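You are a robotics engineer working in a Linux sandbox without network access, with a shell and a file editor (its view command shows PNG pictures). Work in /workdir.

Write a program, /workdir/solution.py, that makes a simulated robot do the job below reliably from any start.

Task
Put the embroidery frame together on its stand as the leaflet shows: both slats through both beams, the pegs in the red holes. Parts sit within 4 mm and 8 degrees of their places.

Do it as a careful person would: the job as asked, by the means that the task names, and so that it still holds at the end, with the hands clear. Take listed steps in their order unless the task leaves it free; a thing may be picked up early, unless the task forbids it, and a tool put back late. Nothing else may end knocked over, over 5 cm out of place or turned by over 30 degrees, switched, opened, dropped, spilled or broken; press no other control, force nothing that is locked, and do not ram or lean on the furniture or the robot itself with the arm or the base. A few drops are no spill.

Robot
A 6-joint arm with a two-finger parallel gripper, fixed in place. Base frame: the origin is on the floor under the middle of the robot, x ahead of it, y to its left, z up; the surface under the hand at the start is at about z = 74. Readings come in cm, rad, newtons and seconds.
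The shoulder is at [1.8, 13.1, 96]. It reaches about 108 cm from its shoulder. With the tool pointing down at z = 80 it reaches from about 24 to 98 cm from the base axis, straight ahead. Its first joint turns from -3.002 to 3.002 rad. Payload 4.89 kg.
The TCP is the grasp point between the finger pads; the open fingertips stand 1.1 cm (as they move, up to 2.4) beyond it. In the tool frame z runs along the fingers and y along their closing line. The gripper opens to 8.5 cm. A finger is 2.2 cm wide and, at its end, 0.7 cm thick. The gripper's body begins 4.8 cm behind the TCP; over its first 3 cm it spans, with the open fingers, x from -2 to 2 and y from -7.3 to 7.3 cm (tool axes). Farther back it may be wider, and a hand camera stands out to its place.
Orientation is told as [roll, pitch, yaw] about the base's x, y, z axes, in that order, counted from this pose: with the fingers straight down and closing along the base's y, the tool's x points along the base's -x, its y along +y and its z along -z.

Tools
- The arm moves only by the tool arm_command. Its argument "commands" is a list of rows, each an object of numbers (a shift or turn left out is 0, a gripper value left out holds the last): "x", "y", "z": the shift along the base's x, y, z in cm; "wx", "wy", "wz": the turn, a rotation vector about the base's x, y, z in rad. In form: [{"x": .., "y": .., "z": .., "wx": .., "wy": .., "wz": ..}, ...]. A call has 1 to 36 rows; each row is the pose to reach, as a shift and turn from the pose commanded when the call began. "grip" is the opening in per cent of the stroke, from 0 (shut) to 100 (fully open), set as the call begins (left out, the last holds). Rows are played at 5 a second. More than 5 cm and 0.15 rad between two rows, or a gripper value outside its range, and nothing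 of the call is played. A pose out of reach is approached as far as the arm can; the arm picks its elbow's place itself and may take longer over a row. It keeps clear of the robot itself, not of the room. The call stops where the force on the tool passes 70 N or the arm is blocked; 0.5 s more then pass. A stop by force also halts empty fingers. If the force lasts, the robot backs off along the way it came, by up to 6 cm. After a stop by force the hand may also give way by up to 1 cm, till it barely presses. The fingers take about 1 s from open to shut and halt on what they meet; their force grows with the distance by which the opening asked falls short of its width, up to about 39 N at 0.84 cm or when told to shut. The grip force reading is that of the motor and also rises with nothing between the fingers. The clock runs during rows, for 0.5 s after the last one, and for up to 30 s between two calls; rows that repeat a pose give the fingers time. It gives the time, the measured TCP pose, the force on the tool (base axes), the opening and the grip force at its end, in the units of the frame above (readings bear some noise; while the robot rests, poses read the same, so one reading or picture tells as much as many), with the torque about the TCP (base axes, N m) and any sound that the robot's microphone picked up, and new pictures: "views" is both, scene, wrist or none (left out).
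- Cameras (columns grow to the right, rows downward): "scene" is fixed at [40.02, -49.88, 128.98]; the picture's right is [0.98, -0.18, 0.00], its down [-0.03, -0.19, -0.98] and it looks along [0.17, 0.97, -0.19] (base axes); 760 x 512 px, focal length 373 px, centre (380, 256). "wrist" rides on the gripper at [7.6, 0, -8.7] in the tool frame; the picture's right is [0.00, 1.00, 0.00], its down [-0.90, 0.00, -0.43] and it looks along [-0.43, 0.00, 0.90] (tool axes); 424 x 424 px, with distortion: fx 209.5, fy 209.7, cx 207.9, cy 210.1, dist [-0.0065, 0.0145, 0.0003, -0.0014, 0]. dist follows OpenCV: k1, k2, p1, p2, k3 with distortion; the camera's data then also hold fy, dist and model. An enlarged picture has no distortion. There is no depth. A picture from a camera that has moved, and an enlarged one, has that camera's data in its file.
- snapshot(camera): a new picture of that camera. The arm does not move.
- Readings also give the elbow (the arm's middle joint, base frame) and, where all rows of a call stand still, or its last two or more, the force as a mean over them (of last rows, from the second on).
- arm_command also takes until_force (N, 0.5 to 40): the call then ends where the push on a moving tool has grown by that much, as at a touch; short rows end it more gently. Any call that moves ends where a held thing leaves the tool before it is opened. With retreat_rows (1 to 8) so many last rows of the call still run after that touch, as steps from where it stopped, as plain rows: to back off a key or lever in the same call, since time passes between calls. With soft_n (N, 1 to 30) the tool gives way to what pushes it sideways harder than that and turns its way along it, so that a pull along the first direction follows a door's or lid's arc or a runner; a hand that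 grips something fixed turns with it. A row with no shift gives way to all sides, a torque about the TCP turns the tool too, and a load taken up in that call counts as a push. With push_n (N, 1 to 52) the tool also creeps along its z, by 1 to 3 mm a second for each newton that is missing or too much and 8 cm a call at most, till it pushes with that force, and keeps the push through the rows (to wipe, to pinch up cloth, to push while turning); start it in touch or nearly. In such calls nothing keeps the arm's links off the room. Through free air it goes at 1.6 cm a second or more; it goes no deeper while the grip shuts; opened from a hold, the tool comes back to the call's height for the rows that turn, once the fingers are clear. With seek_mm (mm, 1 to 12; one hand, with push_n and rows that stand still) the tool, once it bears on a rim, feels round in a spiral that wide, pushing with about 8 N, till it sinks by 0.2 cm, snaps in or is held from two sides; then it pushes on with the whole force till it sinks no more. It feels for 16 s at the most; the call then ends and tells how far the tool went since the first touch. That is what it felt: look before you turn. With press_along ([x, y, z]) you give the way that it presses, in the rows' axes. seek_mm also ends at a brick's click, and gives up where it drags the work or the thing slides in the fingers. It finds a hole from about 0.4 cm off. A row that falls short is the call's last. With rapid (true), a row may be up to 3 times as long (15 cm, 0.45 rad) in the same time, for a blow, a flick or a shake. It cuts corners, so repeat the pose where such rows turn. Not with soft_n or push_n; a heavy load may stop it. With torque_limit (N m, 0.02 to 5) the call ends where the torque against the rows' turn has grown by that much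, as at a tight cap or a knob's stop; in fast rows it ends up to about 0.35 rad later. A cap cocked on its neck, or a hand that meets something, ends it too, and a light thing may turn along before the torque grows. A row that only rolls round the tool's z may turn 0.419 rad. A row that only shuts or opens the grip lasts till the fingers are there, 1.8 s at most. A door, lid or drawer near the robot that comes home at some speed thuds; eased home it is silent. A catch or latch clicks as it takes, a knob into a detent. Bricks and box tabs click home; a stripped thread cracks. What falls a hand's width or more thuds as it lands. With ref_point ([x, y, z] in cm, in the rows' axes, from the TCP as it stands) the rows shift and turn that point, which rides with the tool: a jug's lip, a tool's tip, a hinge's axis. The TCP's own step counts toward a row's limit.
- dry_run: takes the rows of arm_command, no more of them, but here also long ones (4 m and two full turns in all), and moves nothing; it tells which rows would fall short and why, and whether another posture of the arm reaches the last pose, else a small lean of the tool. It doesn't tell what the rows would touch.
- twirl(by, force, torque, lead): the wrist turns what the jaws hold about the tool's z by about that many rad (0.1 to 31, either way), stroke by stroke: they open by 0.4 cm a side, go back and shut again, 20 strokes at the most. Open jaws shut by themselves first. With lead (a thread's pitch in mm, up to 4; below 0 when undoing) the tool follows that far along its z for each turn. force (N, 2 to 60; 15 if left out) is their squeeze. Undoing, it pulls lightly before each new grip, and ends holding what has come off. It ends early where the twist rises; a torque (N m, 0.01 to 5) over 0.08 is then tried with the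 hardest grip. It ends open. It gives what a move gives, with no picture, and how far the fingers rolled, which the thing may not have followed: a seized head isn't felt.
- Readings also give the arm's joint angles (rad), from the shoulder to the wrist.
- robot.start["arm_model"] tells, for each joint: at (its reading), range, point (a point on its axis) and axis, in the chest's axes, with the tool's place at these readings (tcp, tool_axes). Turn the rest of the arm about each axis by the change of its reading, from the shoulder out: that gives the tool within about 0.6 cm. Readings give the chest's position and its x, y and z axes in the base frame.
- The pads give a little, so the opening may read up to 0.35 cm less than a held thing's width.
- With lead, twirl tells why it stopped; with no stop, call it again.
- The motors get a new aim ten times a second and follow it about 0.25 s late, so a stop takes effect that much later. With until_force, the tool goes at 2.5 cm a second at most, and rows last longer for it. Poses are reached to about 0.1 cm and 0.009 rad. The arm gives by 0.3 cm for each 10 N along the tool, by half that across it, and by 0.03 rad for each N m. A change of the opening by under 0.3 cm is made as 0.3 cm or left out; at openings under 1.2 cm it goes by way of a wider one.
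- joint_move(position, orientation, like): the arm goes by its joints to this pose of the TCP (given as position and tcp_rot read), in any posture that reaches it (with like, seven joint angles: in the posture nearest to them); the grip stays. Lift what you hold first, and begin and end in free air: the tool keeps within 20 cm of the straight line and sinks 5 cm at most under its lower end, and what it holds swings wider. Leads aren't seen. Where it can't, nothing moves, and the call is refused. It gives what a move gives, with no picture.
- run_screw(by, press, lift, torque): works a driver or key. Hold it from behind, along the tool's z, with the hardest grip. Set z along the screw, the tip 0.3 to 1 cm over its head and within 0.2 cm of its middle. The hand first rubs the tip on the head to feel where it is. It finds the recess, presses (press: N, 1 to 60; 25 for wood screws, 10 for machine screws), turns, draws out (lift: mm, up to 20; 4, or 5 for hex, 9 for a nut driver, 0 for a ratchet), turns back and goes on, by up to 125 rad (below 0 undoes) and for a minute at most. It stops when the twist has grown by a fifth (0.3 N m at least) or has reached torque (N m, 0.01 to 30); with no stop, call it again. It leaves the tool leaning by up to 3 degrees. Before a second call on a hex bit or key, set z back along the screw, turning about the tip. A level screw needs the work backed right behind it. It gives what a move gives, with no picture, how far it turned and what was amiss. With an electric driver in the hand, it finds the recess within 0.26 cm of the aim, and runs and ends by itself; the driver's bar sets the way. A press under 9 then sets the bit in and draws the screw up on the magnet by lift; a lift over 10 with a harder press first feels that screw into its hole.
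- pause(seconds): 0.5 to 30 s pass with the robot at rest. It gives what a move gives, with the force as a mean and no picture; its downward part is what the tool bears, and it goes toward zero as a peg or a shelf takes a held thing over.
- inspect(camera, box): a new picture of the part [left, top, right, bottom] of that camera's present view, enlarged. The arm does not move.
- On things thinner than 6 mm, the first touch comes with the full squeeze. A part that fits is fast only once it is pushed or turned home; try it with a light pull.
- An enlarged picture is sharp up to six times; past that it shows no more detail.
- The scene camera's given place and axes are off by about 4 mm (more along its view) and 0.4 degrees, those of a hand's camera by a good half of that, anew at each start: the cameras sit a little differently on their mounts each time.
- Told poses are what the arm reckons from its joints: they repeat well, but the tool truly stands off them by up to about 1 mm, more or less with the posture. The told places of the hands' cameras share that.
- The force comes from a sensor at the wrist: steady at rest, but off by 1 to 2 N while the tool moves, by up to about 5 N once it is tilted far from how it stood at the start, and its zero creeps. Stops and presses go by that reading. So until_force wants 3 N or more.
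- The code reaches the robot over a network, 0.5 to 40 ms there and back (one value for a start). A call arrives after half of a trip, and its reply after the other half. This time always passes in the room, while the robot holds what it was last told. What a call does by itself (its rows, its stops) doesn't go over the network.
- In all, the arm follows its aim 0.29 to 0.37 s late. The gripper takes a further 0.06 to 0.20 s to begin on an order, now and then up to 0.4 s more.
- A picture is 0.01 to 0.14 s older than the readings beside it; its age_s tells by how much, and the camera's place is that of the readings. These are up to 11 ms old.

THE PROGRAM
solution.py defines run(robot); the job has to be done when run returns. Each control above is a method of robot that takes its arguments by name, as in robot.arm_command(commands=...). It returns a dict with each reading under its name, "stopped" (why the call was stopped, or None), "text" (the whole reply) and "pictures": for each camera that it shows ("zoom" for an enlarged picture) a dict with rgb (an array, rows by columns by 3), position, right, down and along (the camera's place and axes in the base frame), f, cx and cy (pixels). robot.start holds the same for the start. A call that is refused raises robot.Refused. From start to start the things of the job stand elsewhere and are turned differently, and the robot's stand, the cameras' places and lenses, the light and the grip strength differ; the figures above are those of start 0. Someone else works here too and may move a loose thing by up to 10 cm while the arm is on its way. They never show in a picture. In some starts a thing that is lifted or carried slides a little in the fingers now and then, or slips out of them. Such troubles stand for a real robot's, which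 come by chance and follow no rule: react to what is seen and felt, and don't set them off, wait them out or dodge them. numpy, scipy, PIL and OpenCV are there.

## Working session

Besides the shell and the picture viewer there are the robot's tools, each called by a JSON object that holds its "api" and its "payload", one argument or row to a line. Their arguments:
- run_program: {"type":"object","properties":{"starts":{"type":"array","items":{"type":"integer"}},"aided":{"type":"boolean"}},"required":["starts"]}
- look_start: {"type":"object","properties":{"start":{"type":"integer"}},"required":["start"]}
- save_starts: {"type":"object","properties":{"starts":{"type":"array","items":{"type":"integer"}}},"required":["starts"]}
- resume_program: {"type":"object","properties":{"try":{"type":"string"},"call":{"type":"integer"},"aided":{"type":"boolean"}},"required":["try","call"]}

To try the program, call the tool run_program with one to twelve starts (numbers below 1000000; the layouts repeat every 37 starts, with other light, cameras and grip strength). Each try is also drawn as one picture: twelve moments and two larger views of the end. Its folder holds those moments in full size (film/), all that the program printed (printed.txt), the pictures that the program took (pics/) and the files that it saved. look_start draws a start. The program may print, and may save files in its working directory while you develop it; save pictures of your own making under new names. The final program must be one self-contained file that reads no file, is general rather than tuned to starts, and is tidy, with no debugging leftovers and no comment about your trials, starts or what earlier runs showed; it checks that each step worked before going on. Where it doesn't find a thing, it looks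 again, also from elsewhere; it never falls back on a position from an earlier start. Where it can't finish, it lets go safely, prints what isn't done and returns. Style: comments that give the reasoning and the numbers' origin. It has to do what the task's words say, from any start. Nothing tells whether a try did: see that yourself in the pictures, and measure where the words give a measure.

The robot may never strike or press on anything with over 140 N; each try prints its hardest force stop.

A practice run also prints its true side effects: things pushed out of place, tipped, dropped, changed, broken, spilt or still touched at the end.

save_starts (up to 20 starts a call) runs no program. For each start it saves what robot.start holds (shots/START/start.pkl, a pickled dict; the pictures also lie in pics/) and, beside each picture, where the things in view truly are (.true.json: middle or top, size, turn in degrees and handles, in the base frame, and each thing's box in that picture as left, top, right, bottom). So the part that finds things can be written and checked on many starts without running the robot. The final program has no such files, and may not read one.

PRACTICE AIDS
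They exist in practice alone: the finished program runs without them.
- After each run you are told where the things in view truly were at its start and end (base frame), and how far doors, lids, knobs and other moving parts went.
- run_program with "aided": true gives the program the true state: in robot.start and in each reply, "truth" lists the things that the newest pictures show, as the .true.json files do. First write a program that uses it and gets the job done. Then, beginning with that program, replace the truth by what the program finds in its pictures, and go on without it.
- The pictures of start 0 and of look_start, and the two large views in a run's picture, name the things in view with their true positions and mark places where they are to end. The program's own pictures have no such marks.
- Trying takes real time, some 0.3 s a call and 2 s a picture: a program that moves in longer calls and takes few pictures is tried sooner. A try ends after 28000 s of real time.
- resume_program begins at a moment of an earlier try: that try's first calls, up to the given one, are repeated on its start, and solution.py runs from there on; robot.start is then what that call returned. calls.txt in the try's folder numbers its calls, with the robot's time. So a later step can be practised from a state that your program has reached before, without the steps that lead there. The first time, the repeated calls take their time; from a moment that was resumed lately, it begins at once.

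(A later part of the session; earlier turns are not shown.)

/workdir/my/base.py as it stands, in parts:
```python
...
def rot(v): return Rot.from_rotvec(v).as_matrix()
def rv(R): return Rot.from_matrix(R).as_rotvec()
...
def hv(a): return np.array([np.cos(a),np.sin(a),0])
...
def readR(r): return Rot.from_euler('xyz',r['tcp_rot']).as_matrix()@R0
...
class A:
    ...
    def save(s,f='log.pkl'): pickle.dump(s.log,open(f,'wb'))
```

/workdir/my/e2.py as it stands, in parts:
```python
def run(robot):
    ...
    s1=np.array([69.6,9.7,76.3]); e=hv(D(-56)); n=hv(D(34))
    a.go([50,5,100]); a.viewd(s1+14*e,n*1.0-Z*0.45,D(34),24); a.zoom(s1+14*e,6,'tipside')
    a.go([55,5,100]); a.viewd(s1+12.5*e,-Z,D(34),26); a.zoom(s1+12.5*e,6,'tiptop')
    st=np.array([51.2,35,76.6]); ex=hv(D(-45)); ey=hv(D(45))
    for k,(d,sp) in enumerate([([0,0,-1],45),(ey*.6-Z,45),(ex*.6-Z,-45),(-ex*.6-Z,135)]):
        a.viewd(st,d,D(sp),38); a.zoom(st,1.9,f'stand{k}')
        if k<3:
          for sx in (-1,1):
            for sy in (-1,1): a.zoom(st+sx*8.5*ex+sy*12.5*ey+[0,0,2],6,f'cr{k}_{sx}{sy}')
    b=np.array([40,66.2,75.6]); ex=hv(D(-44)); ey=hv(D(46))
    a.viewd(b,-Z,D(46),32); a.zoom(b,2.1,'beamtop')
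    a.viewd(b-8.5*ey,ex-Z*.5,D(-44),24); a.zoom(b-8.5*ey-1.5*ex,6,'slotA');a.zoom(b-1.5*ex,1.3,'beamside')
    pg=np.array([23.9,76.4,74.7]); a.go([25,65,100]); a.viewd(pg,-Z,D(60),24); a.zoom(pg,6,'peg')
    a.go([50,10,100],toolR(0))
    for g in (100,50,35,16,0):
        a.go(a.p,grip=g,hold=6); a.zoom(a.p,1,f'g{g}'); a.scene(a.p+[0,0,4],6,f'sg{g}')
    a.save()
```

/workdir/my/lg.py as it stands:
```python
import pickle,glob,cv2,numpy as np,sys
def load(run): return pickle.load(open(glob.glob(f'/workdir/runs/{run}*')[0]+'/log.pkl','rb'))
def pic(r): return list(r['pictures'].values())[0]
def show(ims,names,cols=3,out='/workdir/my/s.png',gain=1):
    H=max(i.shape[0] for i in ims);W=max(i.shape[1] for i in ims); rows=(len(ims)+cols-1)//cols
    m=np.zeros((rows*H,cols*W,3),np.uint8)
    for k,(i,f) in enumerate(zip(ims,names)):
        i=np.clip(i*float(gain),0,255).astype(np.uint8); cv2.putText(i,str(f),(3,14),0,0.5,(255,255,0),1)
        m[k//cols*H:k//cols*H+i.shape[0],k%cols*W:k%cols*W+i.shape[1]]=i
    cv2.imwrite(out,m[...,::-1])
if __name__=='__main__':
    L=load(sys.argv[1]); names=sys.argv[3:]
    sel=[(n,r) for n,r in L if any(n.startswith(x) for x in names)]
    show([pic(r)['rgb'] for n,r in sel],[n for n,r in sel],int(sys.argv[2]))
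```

View /workdir/my/s1.png

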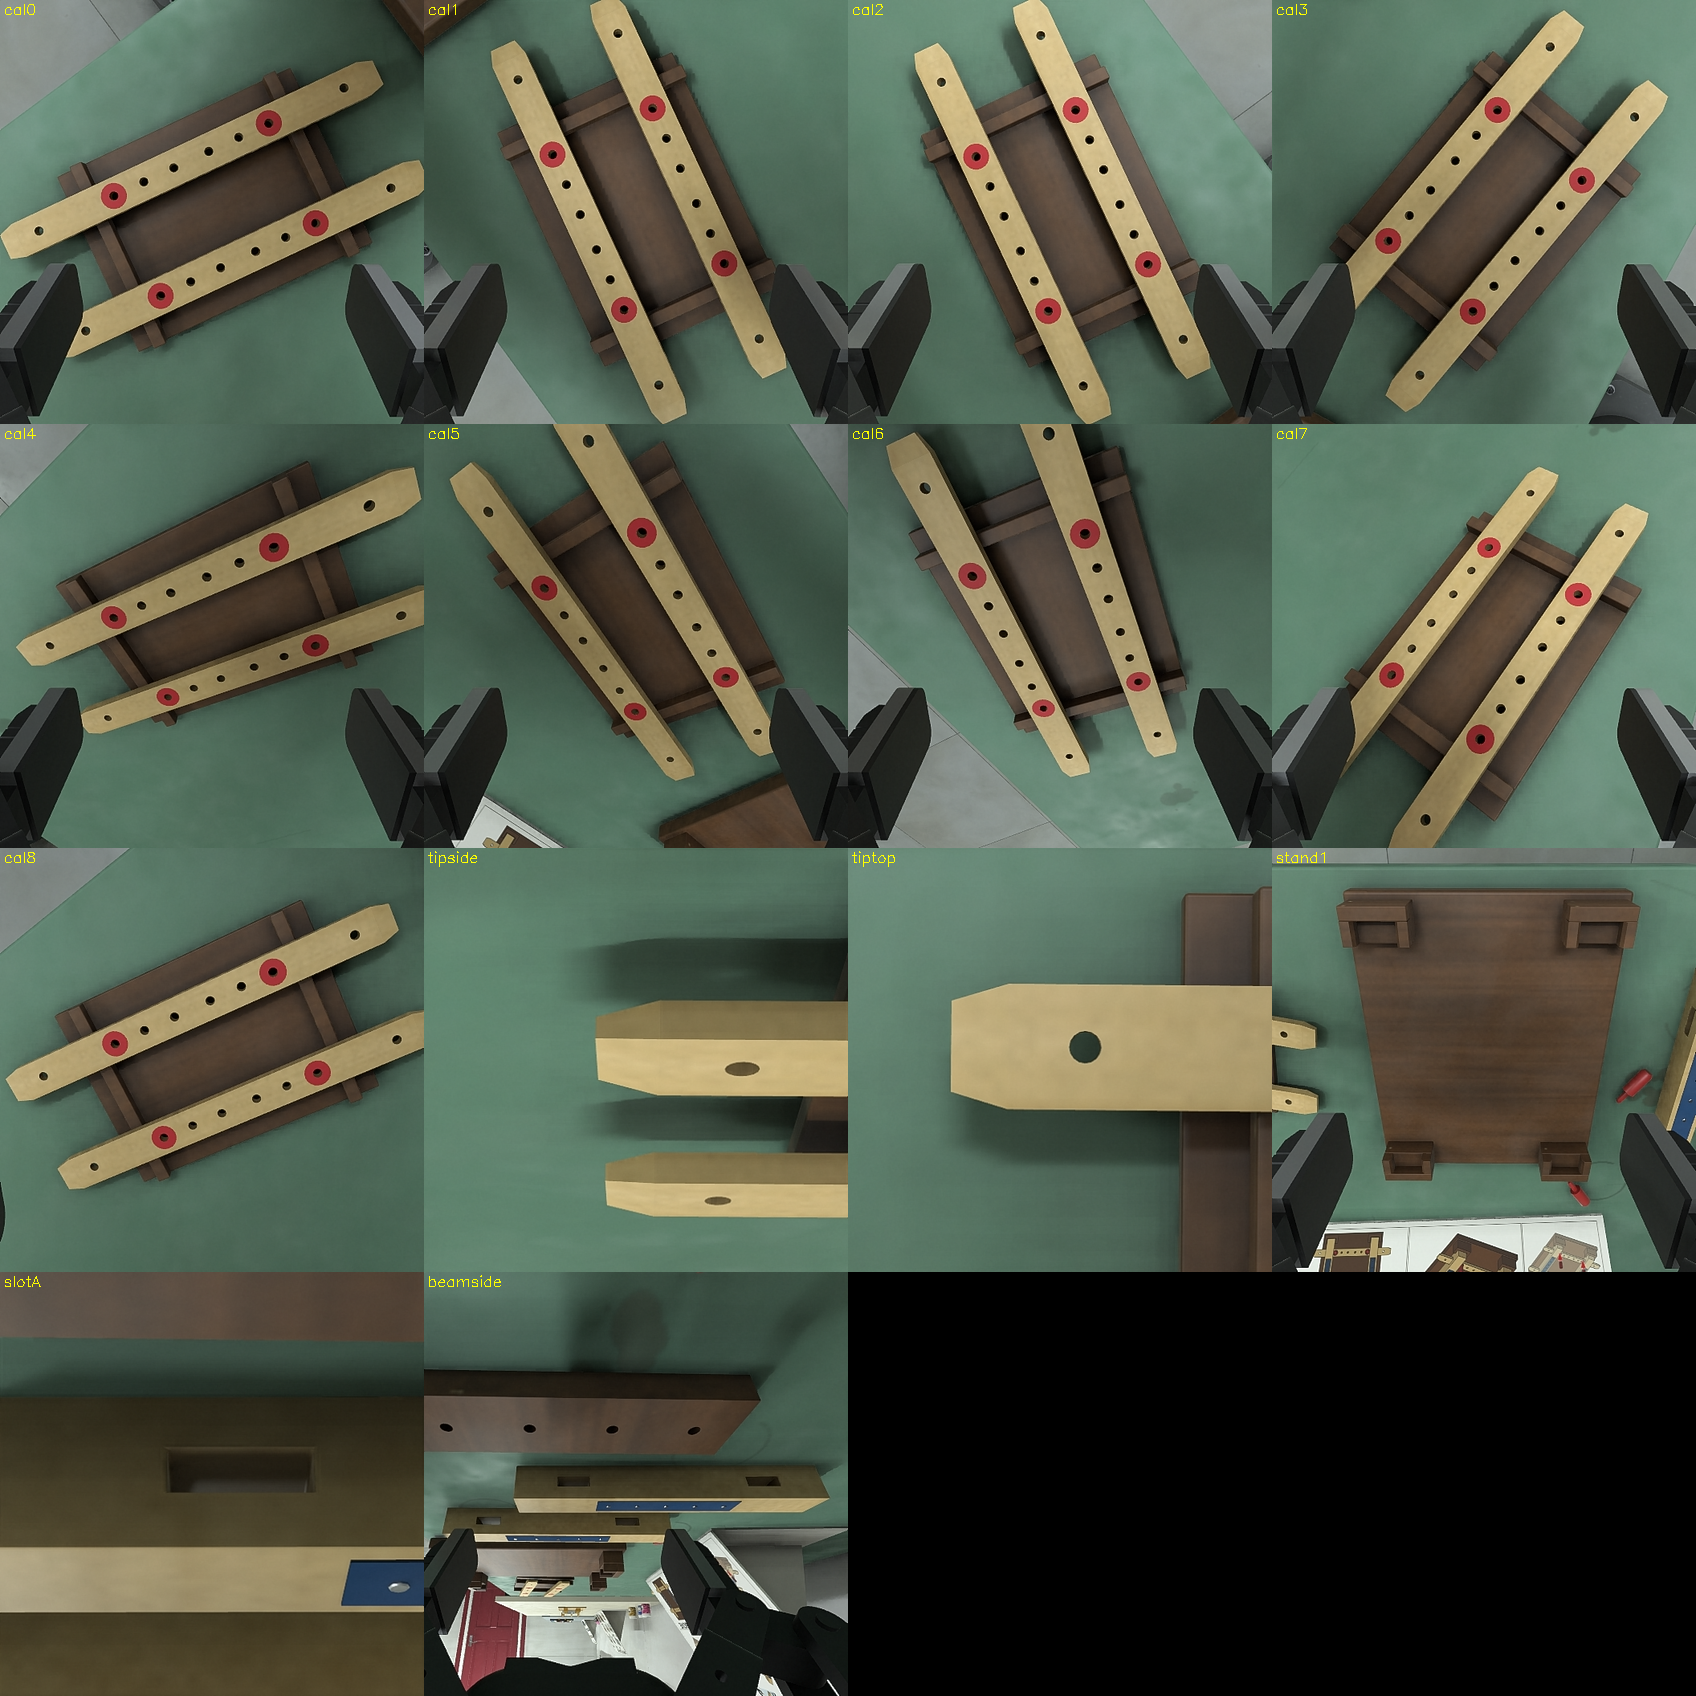

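View /workdir/my/s.png

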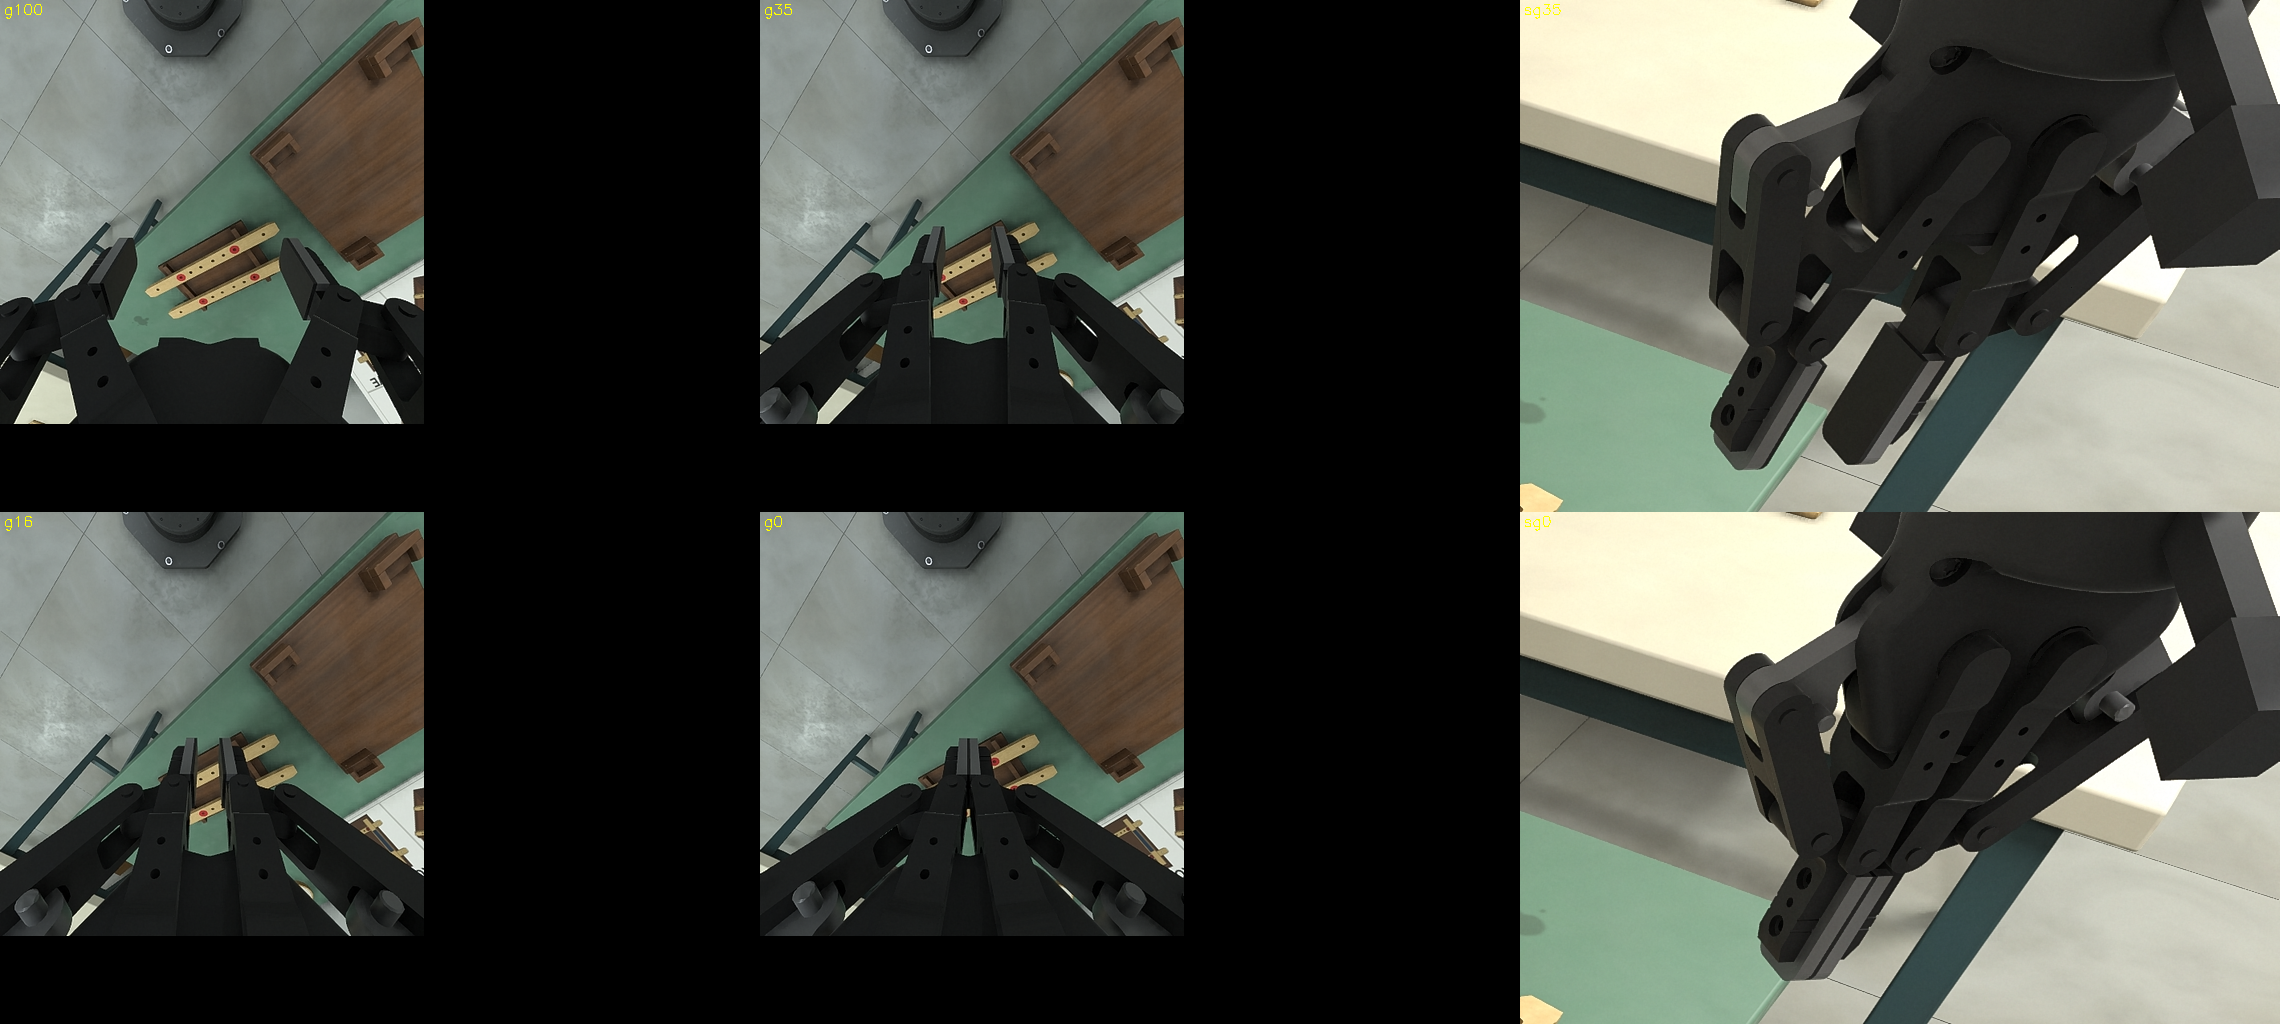

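```bash
cd /workdir; cat > my/cal1.py <<'E'
import sys; sys.path.insert(0,'/workdir/my')
from lg import *; from base import *
from scipy.optimize import least_squares
def camR(p): 
    M=np.stack([p['right'],p['down'],p['along']],1); u,s,v=np.linalg.svd(M); return u@v
def cam(p,c):
    R=camR(p); return np.array(p['position'])+R@c[:3],R@rot(c[3:6])
def proj(p,c,X):
    t,R=cam(p,c); Y=(np.atleast_2d(X)-t)@R; f=p['f']*(1+(c[6] if len(c)>6 else 0))
    return np.c_[p['cx']+f*Y[:,0]/Y[:,2],p['cy']+f*Y[:,1]/Y[:,2]]
def back(p,c,uv,z):
    t,R=cam(p,c); uv=np.atleast_2d(uv); d=np.c_[(uv[:,0]-p['cx'])/p['f'],(uv[:,1]-p['cy'])/p['f'],np.ones(len(uv))]@R.T
    return t+d*((z-t[2])/d[:,2])[:,None]
def rect(p,c,o,ex,ey,w,h,res):
    xs=np.arange(-w,w,res); ys=np.arange(h,-h,-res); X=o+xs[None,:,None]*ex+ys[:,None,None]*ey
    uv=proj(p,c,X.reshape(-1,3)).reshape(len(ys),len(xs),2).astype(np.float32)
    return cv2.remap(p['rgb'],uv[...,0],uv[...,1],cv2.INTER_CUBIC),xs,ys
def rings(p):
    im=p['rgb'].astype(float); s=(im[...,0]-im[...,1])/(im[...,0]+im[...,1]+10)
    m=(s>0.3).astype(np.uint8); cs,_=cv2.findContours(m,cv2.RETR_EXTERNAL,cv2.CHAIN_APPROX_NONE); out=[]
    for c in cs:
        if cv2.contourArea(c)>120:
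            (x,y),(a,b),t=cv2.fitEllipse(c)
            if abs(np.pi*a*b/4/cv2.contourArea(c)-1)>0.05: continue
            th=np.linspace(0,2*np.pi,60,endpoint=False); t=np.radians(t); rr=np.linspace(0.75,1.3,23)
            dx=a/2*np.cos(th)*np.cos(t)-b/2*np.sin(th)*np.sin(t); dy=a/2*np.cos(th)*np.sin(t)+b/2*np.sin(th)*np.cos(t)
            G=cv2.remap(im[...,1].astype(np.float32),(x+dx[:,None]*rr).astype(np.float32),(y+dy[:,None]*rr).astype(np.float32),cv2.INTER_LINEAR)
            lo,hi=G[:,:3].mean(),G[:,-3:].mean(); r=rr[0]+((hi-G)/(hi-lo)).clip(0,1).sum(1)*(rr[1]-rr[0])-(rr[1]-rr[0])/2
            out.append(np.c_[x+dx*r,y+dy*r])
    return out
if __name__=='__main__':
    L=[(n,pic(r),r) for n,r in load('006') if n.startswith('cal')]
    for n,p,r in L:
        R=readR(r['arm']); print(n,np.round(R.T@(p['position']-np.array(r['arm']['position'])),2),np.round(rv(R.T@camR(p)),4),p['f'],p['cx'],p['cy'])
    obs=[]; P=[]
    for k,(n,p,r) in enumerate(L):
        for e in rings(p):
            X=back(p,np.zeros(6),e,76.7).mean(0)
            j=[i for i,q in enumerate(P) if np.linalg.norm(q-X)<2]
            if not j: P.append(X); j=[len(P)-1]
            obs.append((k,j[0],e))
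    def res(x,use,full=False):
        c=x[:6]; Q=x[6:18].reshape(4,3); out=[]
        for k,j,e in obs:
            if k in use: 
                B=back(L[k][1],c,e+x[18:20]*0,Q[j,2])[:,:2]; s=np.linalg.lstsq(np.c_[2*B,np.ones(len(B))],(B**2).sum(1),rcond=None)[0]
                out.append(s[:2]-Q[j,:2])
                if full: print(k,j,np.round(out[-1],3),round(np.sqrt(s[2]+s[:2]@s[:2]),3))
        return np.r_[np.concatenate(out)/0.02,c[:3]/0.3,c[3:]/0.005,x[18:]]
    for use in (range(9),[0,1,2,3],[4,5,6,7],[0,5,6],[4,1,2],[4,1,2,7],[8,5,6,3]):
        s=least_squares(res,np.r_[np.zeros(6),np.ravel(P),0,0],args=(use,)); print(list(use),np.round(s.x[:3],3),np.round(s.x[3:6],4),np.round(s.x[6:18],2),np.sqrt(np.mean(s.fun**2))*0.02)
        if len(use)==9: res(s.x,use,True); np.save('my/c006.npy',s.x[:6]); Q=s.x[6:18].reshape(4,3); print(np.round(np.linalg.norm(Q[:,None]-Q,axis=2),3))
E
python3 my/cal1.py
```

```text
cal0 [ 7.48  0.02 -8.71] [-0.349  -0.3501  1.5426] 391.1 212.2 213.1
cal1 [ 7.59  0.09 -8.68] [-0.3491 -0.3481  1.5434] 391.1 212.2 213.1
cal2 [ 7.52 -0.11 -8.68] [-0.3491 -0.349   1.5443] 391.1 212.2 213.1
cal3 [ 7.62 -0.05 -8.63] [-0.3477 -0.3485  1.5441] 391.1 212.2 213.1
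cal4 [ 7.47  0.01 -8.67] [-0.3503 -0.3487  1.5437] 391.1 212.2 213.1
cal5 [ 7.58 -0.09 -8.66] [-0.3487 -0.3494  1.5439] 391.1 212.2 213.1
cal6 [ 7.57  0.08 -8.64] [-0.3493 -0.3485  1.5428] 391.1 212.2 213.1
cal7 [ 7.6  -0.05 -8.65] [-0.3492 -0.3477  1.5439] 391.1 212.2 213.1
cal8 [ 7.48  0.03 -8.71] [-0.3507 -0.349   1.5434] 629.3 212.6 213.7
[0, 1, 2, 3, 4, 5, 6, 7, 8] [ 0.06   0.314 -0.27 ] [ 0.0023 -0.0039  0.007 ] [79.68  9.   76.55 72.93 19.38 76.59 72.98  4.64 76.55 66.23 15.02 76.59] 0.0138622546269204
0 0 [-0.002 -0.007] 0.936
0 1 [-0.009 -0.009] 0.936
0 2 [-0.005 -0.003] 0.938
0 3 [-0.002  0.014] 0.938
1 2 [ 0.025 -0.017] 0.937
1 0 [0.054 0.019] 0.942
1 3 [0.008 0.005] 0.939
1 1 [0.024 0.011] 0.935
2 1 [-0.019 -0.001] 0.935
2 3 [-0.007 -0.001] 0.935
2 0 [-0.023  0.003] 0.935
2 2 [-0.014  0.008] 0.936
3 3 [0.005 0.015] 0.937
3 1 [-0.002  0.015] 0.936
3 2 [-0.002  0.02 ] 0.933
3 0 [-0.012  0.02 ] 0.934
4 0 [ 0.001 -0.018] 0.929
4 1 [ 0.016 -0.01 ] 0.938
4 2 [ 0.006 -0.009] 0.935
4 3 [ 0.003 -0.016] 0.939
5 1 [ 0.011 -0.01 ] 0.934
5 3 [0.013 0.006] 0.937
5 0 [ 0.007 -0.007] 0.934
5 2 [ 0.006 -0.002] 0.937
6 2 [-0.028  0.009] 0.933
6 0 [-0.031 -0.007] 0.934
6 3 [-0.011  0.001] 0.934
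6 1 [-0.013 -0.003] 0.937
7 3 [-0.007 -0.032] 0.94
7 1 [-0.008 -0.003] 0.938
7 2 [ 0.01 -0.01] 0.931
7 0 [ 0.003 -0.003] 0.931
8 0 [ 0.003 -0.001] 0.934
8 1 [-0.     0.009] 0.935
8 2 [0.003 0.003] 0.934
8 3 [-0.003  0.009] 0.937
[[ 0.    12.381  7.994 14.74 ]
 [12.381  0.    14.736  7.99 ]
 [ 7.994 14.736  0.    12.385]
 [14.74   7.99  12.385  0.   ]]
[0, 1, 2, 3] [-0.063  0.389  0.052] [ 0.0027 -0.0002  0.0001] [80.85  8.57 71.42 72.86 20.53 71.88 73.05  3.25 70.8  65.12 15.48 71.7 ] 0.011621443659532008
[4, 5, 6, 7] [-0.033  0.252 -0.048] [ 0.0002 -0.0004  0.0019] [79.64  9.05 76.56 72.88 19.31 76.6  73.02  4.69 76.55 66.26 14.95 76.59] 0.008734318773828883
[0, 5, 6] [-0.022  0.221  0.008] [-0.0009 -0.0006  0.0018] [79.62  9.06 76.55 72.88 19.31 76.59 73.01  4.71 76.55 66.28 14.97 76.59] 0.005971966253979403
[4, 1, 2] [-0.045  0.325  0.054] [ 0.0029 -0.0007  0.0033] [79.64  9.06 76.53 72.9  19.28 76.61 73.01  4.72 76.56 66.3  14.95 76.6 ] 0.013183366127440636
[4, 1, 2, 7] [-0.045  0.308  0.058] [ 0.0023 -0.0007  0.003 ] [79.64  9.06 76.53 72.9  19.29 76.6  73.02  4.72 76.57 66.3  14.95 76.59] 0.01199258378523758
[8, 5, 6, 3] [ 0.102  0.312 -0.308] [ 0.0024 -0.0048  0.0036] [79.69  9.02 76.53 72.91 19.39 76.56 73.    4.63 76.52 66.21 15.01 76.57] 0.007778970745261307
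```

```bash
cd /workdir; cat > my/cal2.py <<'E'
import sys; sys.path.insert(0,'/workdir/my')
from cal1 import *
for run in ['006']:
    LL=[(n,pic(r),r) for n,r in load(run) if pic(r)['rgb'].shape[1]==424]
    A_=[];b=[]
    for n,p,r in LL:
        R=readR(r['arm']); d=p['position']-np.array(r['arm']['position']); A_.append(np.c_[R,np.eye(3)]); b.append(d)
    x=np.linalg.lstsq(np.vstack(A_),np.concatenate(b),rcond=None)[0]; print(x)
    last=None
    for (n,p,r),a,d in zip(LL,A_,b):
        if r['arm']['position']!=last: print(n,r['arm']['position'],np.round(d-a@x,2),np.round(readR(r['arm']).T@d,2),p['age_s'])
        last=r['arm']['position']
L=[(n,pic(r),r) for n,r in load('006') if n.startswith('cal')]
for mode in (0,1):
    if mode:
        for n,p,r in L: p['position']=np.array(r['arm']['position'])+readR(r['arm'])@x[:3]
    obs=[]; P=[]
    for k,(n,p,r) in enumerate(L):
        for e in rings(p):
            X=back(p,np.zeros(6),e,76.7).mean(0)
            j=[i for i,q in enumerate(P) if np.linalg.norm(q-X)<2]
            if not j: P.append(X); j=[len(P)-1]
            obs.append((k,j[0],e))
    def res(x,use,full=False):
        c=x[:6]; Q=x[6:18].reshape(4,3); out=[]
        for k,j,e in obs:
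            if k in use: 
                p=dict(L[k][1]); p['f']=p['f']*(1+x[18])
                B=back(p,c,e,Q[j,2])[:,:2]; s=np.linalg.lstsq(np.c_[2*B,np.ones(len(B))],(B**2).sum(1),rcond=None)[0]
                out.append(s[:2]-Q[j,:2])
        return np.r_[np.concatenate(out)/0.02,c[:3]/0.3,c[3:]/0.005,x[18:]/0.003]
    for use in (range(9),[4,5,6,7],[0,5,6],[4,1,2],[4,1,2,7],[8,5,6,3]):
        s=least_squares(res,np.r_[np.zeros(6),np.ravel(P),0],args=(use,)); print(list(use),np.round(s.x[:3],3),np.round(s.x[3:6],4),np.round(s.x[6:12],2),np.round(s.x[18],4),np.sqrt(np.mean(s.fun**2))*0.02)
E
python3 my/cal2.py
```

```text
[ 7.57616988e+00 -1.08913780e-04 -8.71818402e+00  8.79123621e-02
  2.65561175e-02 -5.18459677e-02]
cal0 [75.96, 12.35, 93.52] [-0.01  0.01  0.  ] [ 7.48  0.02 -8.71] 0.025
cal1 [73.36, 8.8, 93.55] [-0.    0.01  0.03] [ 7.59  0.09 -8.68] 0.045
cal2 [72.38, 15.0, 93.6] [ 0.02  0.02 -0.01] [ 7.52 -0.11 -8.68] 0.041
cal3 [69.9, 12.87, 93.59] [ 0.   -0.   -0.01] [ 7.62 -0.05 -8.63] 0.053
cal4 [66.85, 12.37, 92.77] [ 0.02 -0.    0.01] [ 7.47  0.01 -8.67] 0.032
cal5 [71.14, 5.91, 92.61] [ 0.   -0.02  0.01] [ 7.58 -0.09 -8.66] 0.052
cal6 [72.03, 18.0, 92.68] [-0.01 -0.03 -0.02] [ 7.57  0.08 -8.64] 0.039
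cal7 [63.9, 13.08, 91.26] [-0.01 -0.    0.03] [ 7.6  -0.05 -8.65] 0.045
cal8 [66.06, 12.39, 110.0] [0.   0.01 0.03] [ 7.48  0.03 -8.71] 0.023
tipside [68.73, -7.73, 84.4] [-0.01  0.01  0.01] [ 7.54 -0.01 -8.64] 0.054
tiptop [79.16, 1.1, 91.15] [-0.02  0.   -0.01] [ 7.48 -0.01 -8.69] 0.046
stand0 [53.38, 37.22, 103.46] [-0.   -0.   -0.01] [ 7.48 -0.04 -8.69] 0.056
stand1 [43.3, 27.13, 101.21] [-0.01  0.    0.  ] [ 7.5  -0.04 -8.66] 0.023
stand2 [43.34, 42.91, 101.26] [-0.01  0.    0.01] [ 7.55  0.08 -8.67] 0.042
stand3 [59.08, 27.12, 101.2] [-0.01  0.01 -0.  ] [ 7.61 -0.07 -8.67] 0.029
slotA [26.77, 67.1, 84.18] [ 0.02  0.01 -0.04] [ 7.59  0.1  -8.61] 0.025
peg [24.94, 64.94, 100.04] [ 0.02 -0.   -0.02] [ 7.57  0.1  -8.62] 0.046
g100 [50.0, 9.99, 100.0] [ 0.01 -0.    0.01] [ 7.48  0.02 -8.68] 0.034
[0, 1, 2, 3, 4, 5, 6, 7, 8] [ 0.06   0.314 -0.27 ] [ 0.0023 -0.0039  0.007 ] [79.68  9.   76.55 72.93 19.38 76.59] -0.0002 0.013948887996413228
[4, 5, 6, 7] [-0.033  0.252 -0.047] [ 0.0002 -0.0004  0.0019] [79.64  9.05 76.56 72.88 19.32 76.6 ] -0.0005 0.008829241099343623
[0, 5, 6] [-0.022  0.221  0.008] [-0.0009 -0.0006  0.0018] [79.62  9.06 76.55 72.88 19.31 76.59] -0.0001 0.006066321177658287
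[4, 1, 2] [-0.045  0.325  0.054] [ 0.0029 -0.0007  0.0033] [79.63  9.06 76.53 72.9  19.28 76.61] 0.0005 0.013378668323197873
[4, 1, 2, 7] [-0.045  0.308  0.058] [ 0.0023 -0.0007  0.003 ] [79.63  9.06 76.53 72.9  19.28 76.6 ] 0.0006 0.01213050936382702
[8, 5, 6, 3] [ 0.102  0.312 -0.308] [ 0.0024 -0.0048  0.0036] [79.7   9.02 76.53 72.91 19.39 76.56] -0.0001 0.00787750944336762
[0, 1, 2, 3, 4, 5, 6, 7, 8] [ 0.036  0.304 -0.226] [ 0.002  -0.0032  0.0037] [79.59  9.   76.59 72.81 19.34 76.63] 0.0001 0.015204611943991175
[4, 5, 6, 7] [-0.027  0.292  0.02 ] [ 0.0015 -0.0007  0.0013] [79.53  9.05 76.61 72.79 19.28 76.64] -0.0 0.00973578743997363
[0, 5, 6] [-0.044  0.24   0.001] [ 0.0001  0.0002 -0.0002] [79.55  9.06 76.59 72.78 19.3  76.61] 0.0001 0.004974636906579769
[4, 1, 2] [-0.055  0.317  0.045] [ 0.0025 -0.0007  0.0027] [79.54  9.02 76.57 72.8  19.25 76.65] 0.0005 0.011127905696311962
[4, 1, 2, 7] [-0.054  0.342  0.084] [ 0.0033 -0.0005  0.001 ] [79.54  9.04 76.57 72.79 19.24 76.64] 0.0004 0.012075393161047457
[8, 5, 6, 3] [ 0.046  0.289 -0.246] [ 0.0016 -0.0031  0.002 ] [79.6   9.02 76.6  72.81 19.36 76.62] -0.0001 0.00568520606646668
```

```bash
cd /workdir; cat > my/meas.py <<'E'
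import sys; sys.path.insert(0,'/workdir/my')
from cal1 import *
LL=dict((n,r) for n,r in load('006'))
c=np.array([-0.03,0.27,-0.05,0.0008,-0.0008,0.002])
def P(n):
    r=LL[n]; p=dict(pic(r)); p['position']=np.array(r['arm']['position'])+readR(r['arm'])@[7.576,0,-8.718]; return p
def grid(im,xs,ys,x0,y0,gain=2.2):
    im=np.clip(im*gain,0,255).astype(np.uint8)
    for v in np.arange(np.ceil((xs[0]+x0)*2),(xs[-1]+x0)*2)/2:
        i=int(round((v-x0-xs[0])/(xs[1]-xs[0]))); cv2.line(im,(i,im.shape[0]-8),(i,im.shape[0]),(255,255,0)); im[::12,i]=(255,255,0)
        if v%1==0: cv2.putText(im,'%g'%v,(i-8,im.shape[0]-12),0,0.45,(255,255,0))
    for v in np.arange(np.ceil((ys[-1]+y0)*2),(ys[0]+y0)*2)/2:
        i=int(round((v-y0-ys[0])/(ys[1]-ys[0]))); i=min(i,im.shape[0]-1); cv2.line(im,(0,i),(8,i),(255,255,0)); im[i,::12]=(255,255,0)
        if v%1==0: cv2.putText(im,'%g'%v,(10,i+4),0,0.45,(255,255,0))
    return im
if __name__=='__main__':
    st=np.array([51.17,35.0,79.1]); ex=hv(np.radians(-45)); ey=hv(np.radians(45)); ims=[];ns=[]
    for k,sx,sy in [(0,-1,-1),(0,1,1),(0,1,-1),(0,-1,1),(1,1,1),(2,1,-1)]:
        im,xs,ys=rect(P(f'cr{k}_{sx}{sy}'),c,st+sx*8.5*ex+sy*12.5*ey,ex,ey,3.3,2.6,0.0125); ims.append(grid(im,xs,ys,sx*8.5,sy*12.5)); ns.append(f'{k} {sx} {sy}')
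    show(ims,ns,3)
E
python3 my/meas.py
```

```text
(no output)
```

View /workdir/my/s.png

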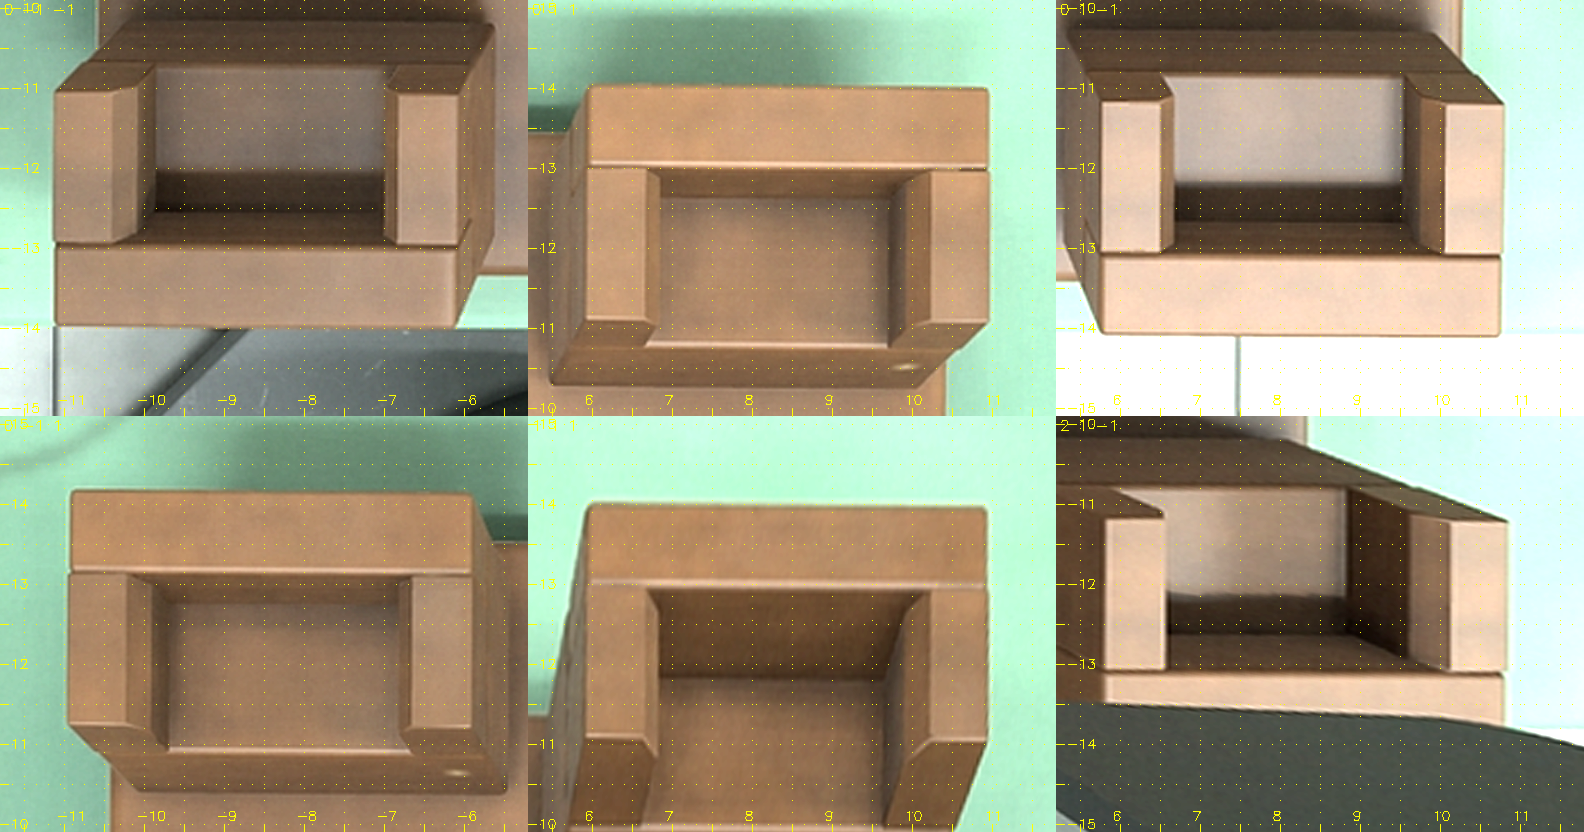

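```bash
cd /workdir; cat > my/col.py <<'E'
import sys; sys.path.insert(0,'/workdir/my')
from cal1 import *; from lay import L
def lc(im):
    l=np.log(im.astype(np.float32)+6); return l[...,0]-l[...,1], l[...,2]-l[...,1]
H=[np.zeros((300,300)),np.zeros((300,300))]
for s,(d,th) in L.items():
    out=[]
    for k,cn in enumerate(('wrist','scene')):
        im=cv2.GaussianBlur(d['pictures'][cn]['rgb'],(0,0),0.8); a,b=lc(im); g=(a<-0.12)&(b<-0.03)&(im[...,1]>35)
        if g.sum()>2000:
            out.append(np.median(im[g],axis=0)); out.append(np.round([np.median(a[g]),np.median(b[g])],2))
            a=a-np.median(a[g]); b=b-np.median(b[g]); m=im.max(2)>35
            H[k]+=np.histogram2d(b[m],a[m],300,[[-1.2,1.3],[-0.7,1.8]])[0]
    if s%2==0: print(s,*out,int(g.sum()))
m=np.hstack([np.log1p(h)/np.log1p(h.max())*255 for h in H]).astype(np.uint8); m=cv2.applyColorMap(cv2.resize(m,None,fx=2.5,fy=2.5),cv2.COLORMAP_TURBO)
for v in np.arange(-1,1.8,0.2):
    i=int((v+0.7)*300); cv2.putText(m,'%.1f'%v,(i-10,12),0,0.4,(255,255,255)); 
    if 0<=i<750: m[::8,i]=255
    i=int((v+1.2)*300); cv2.putText(m,'%.1f'%v,(0,i+4),0,0.4,(255,255,255)); 
    if i<750: m[i,::8]=255
cv2.imwrite('my/s.png',m)
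E
python3 my/col.py
```

```text
0 [ 82. 102.  81.] [-0.2  -0.22] [73. 88. 68.] [-0.17 -0.24] 45341
2 [ 86. 121. 108.] [-0.32 -0.11] [82. 95. 75.] [-0.14 -0.22] 64229
4 [ 84. 109.  88.] [-0.24 -0.19] [70. 89. 73.] [-0.23 -0.18] 75953
6 [ 83. 113.  96.] [-0.28 -0.16] [ 91. 116.  96.] [-0.23 -0.18] 99266
8 [101. 129. 100.] [-0.23 -0.24] [ 86. 107.  83.] [-0.2  -0.23] 85970
10 [76. 99. 83.] [-0.24 -0.17] [65. 86. 73.] [-0.25 -0.15] 100729
12 [63. 94. 86.] [-0.36 -0.08] [68. 93. 80.] [-0.29 -0.14] 25606
14 [77. 96. 75.] [-0.2  -0.22] [69. 89. 72.] [-0.23 -0.19] 77446
16 [ 99. 126. 108.] [-0.22 -0.14] [ 95. 123. 104.] [-0.25 -0.16] 31438
18 [ 82. 107.  87.] [-0.24 -0.19] [72. 93. 75.] [-0.23 -0.19] 100648
20 [ 80. 104.  88.] [-0.24 -0.15] [77. 99. 84.] [-0.22 -0.15] 85014
22 [102. 130. 110.] [-0.23 -0.16] [ 77. 101.  83.] [-0.25 -0.18] 19951
24 [ 89. 111.  88.] [-0.2  -0.21] [62. 82. 72.] [-0.25 -0.13] 73210
26 [ 94. 119.  97.] [-0.22 -0.19] [63. 81. 67.] [-0.22 -0.17] 95048
28 [ 92. 118.  99.] [-0.23 -0.16] [ 88. 117.  97.] [-0.26 -0.17] 86801
30 [111. 156. 143.] [-0.32 -0.08] [ 89. 120. 109.] [-0.28 -0.09] 67999
32 [ 78. 104.  92.] [-0.27 -0.12] [69. 95. 83.] [-0.31 -0.13] 29644
34 [ 81. 103.  82.] [-0.23 -0.21] [71. 88. 72.] [-0.2 -0.2] 120641
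36 [ 83. 109.  90.] [-0.25 -0.18] [62. 79. 66.] [-0.22 -0.18] 112823
```

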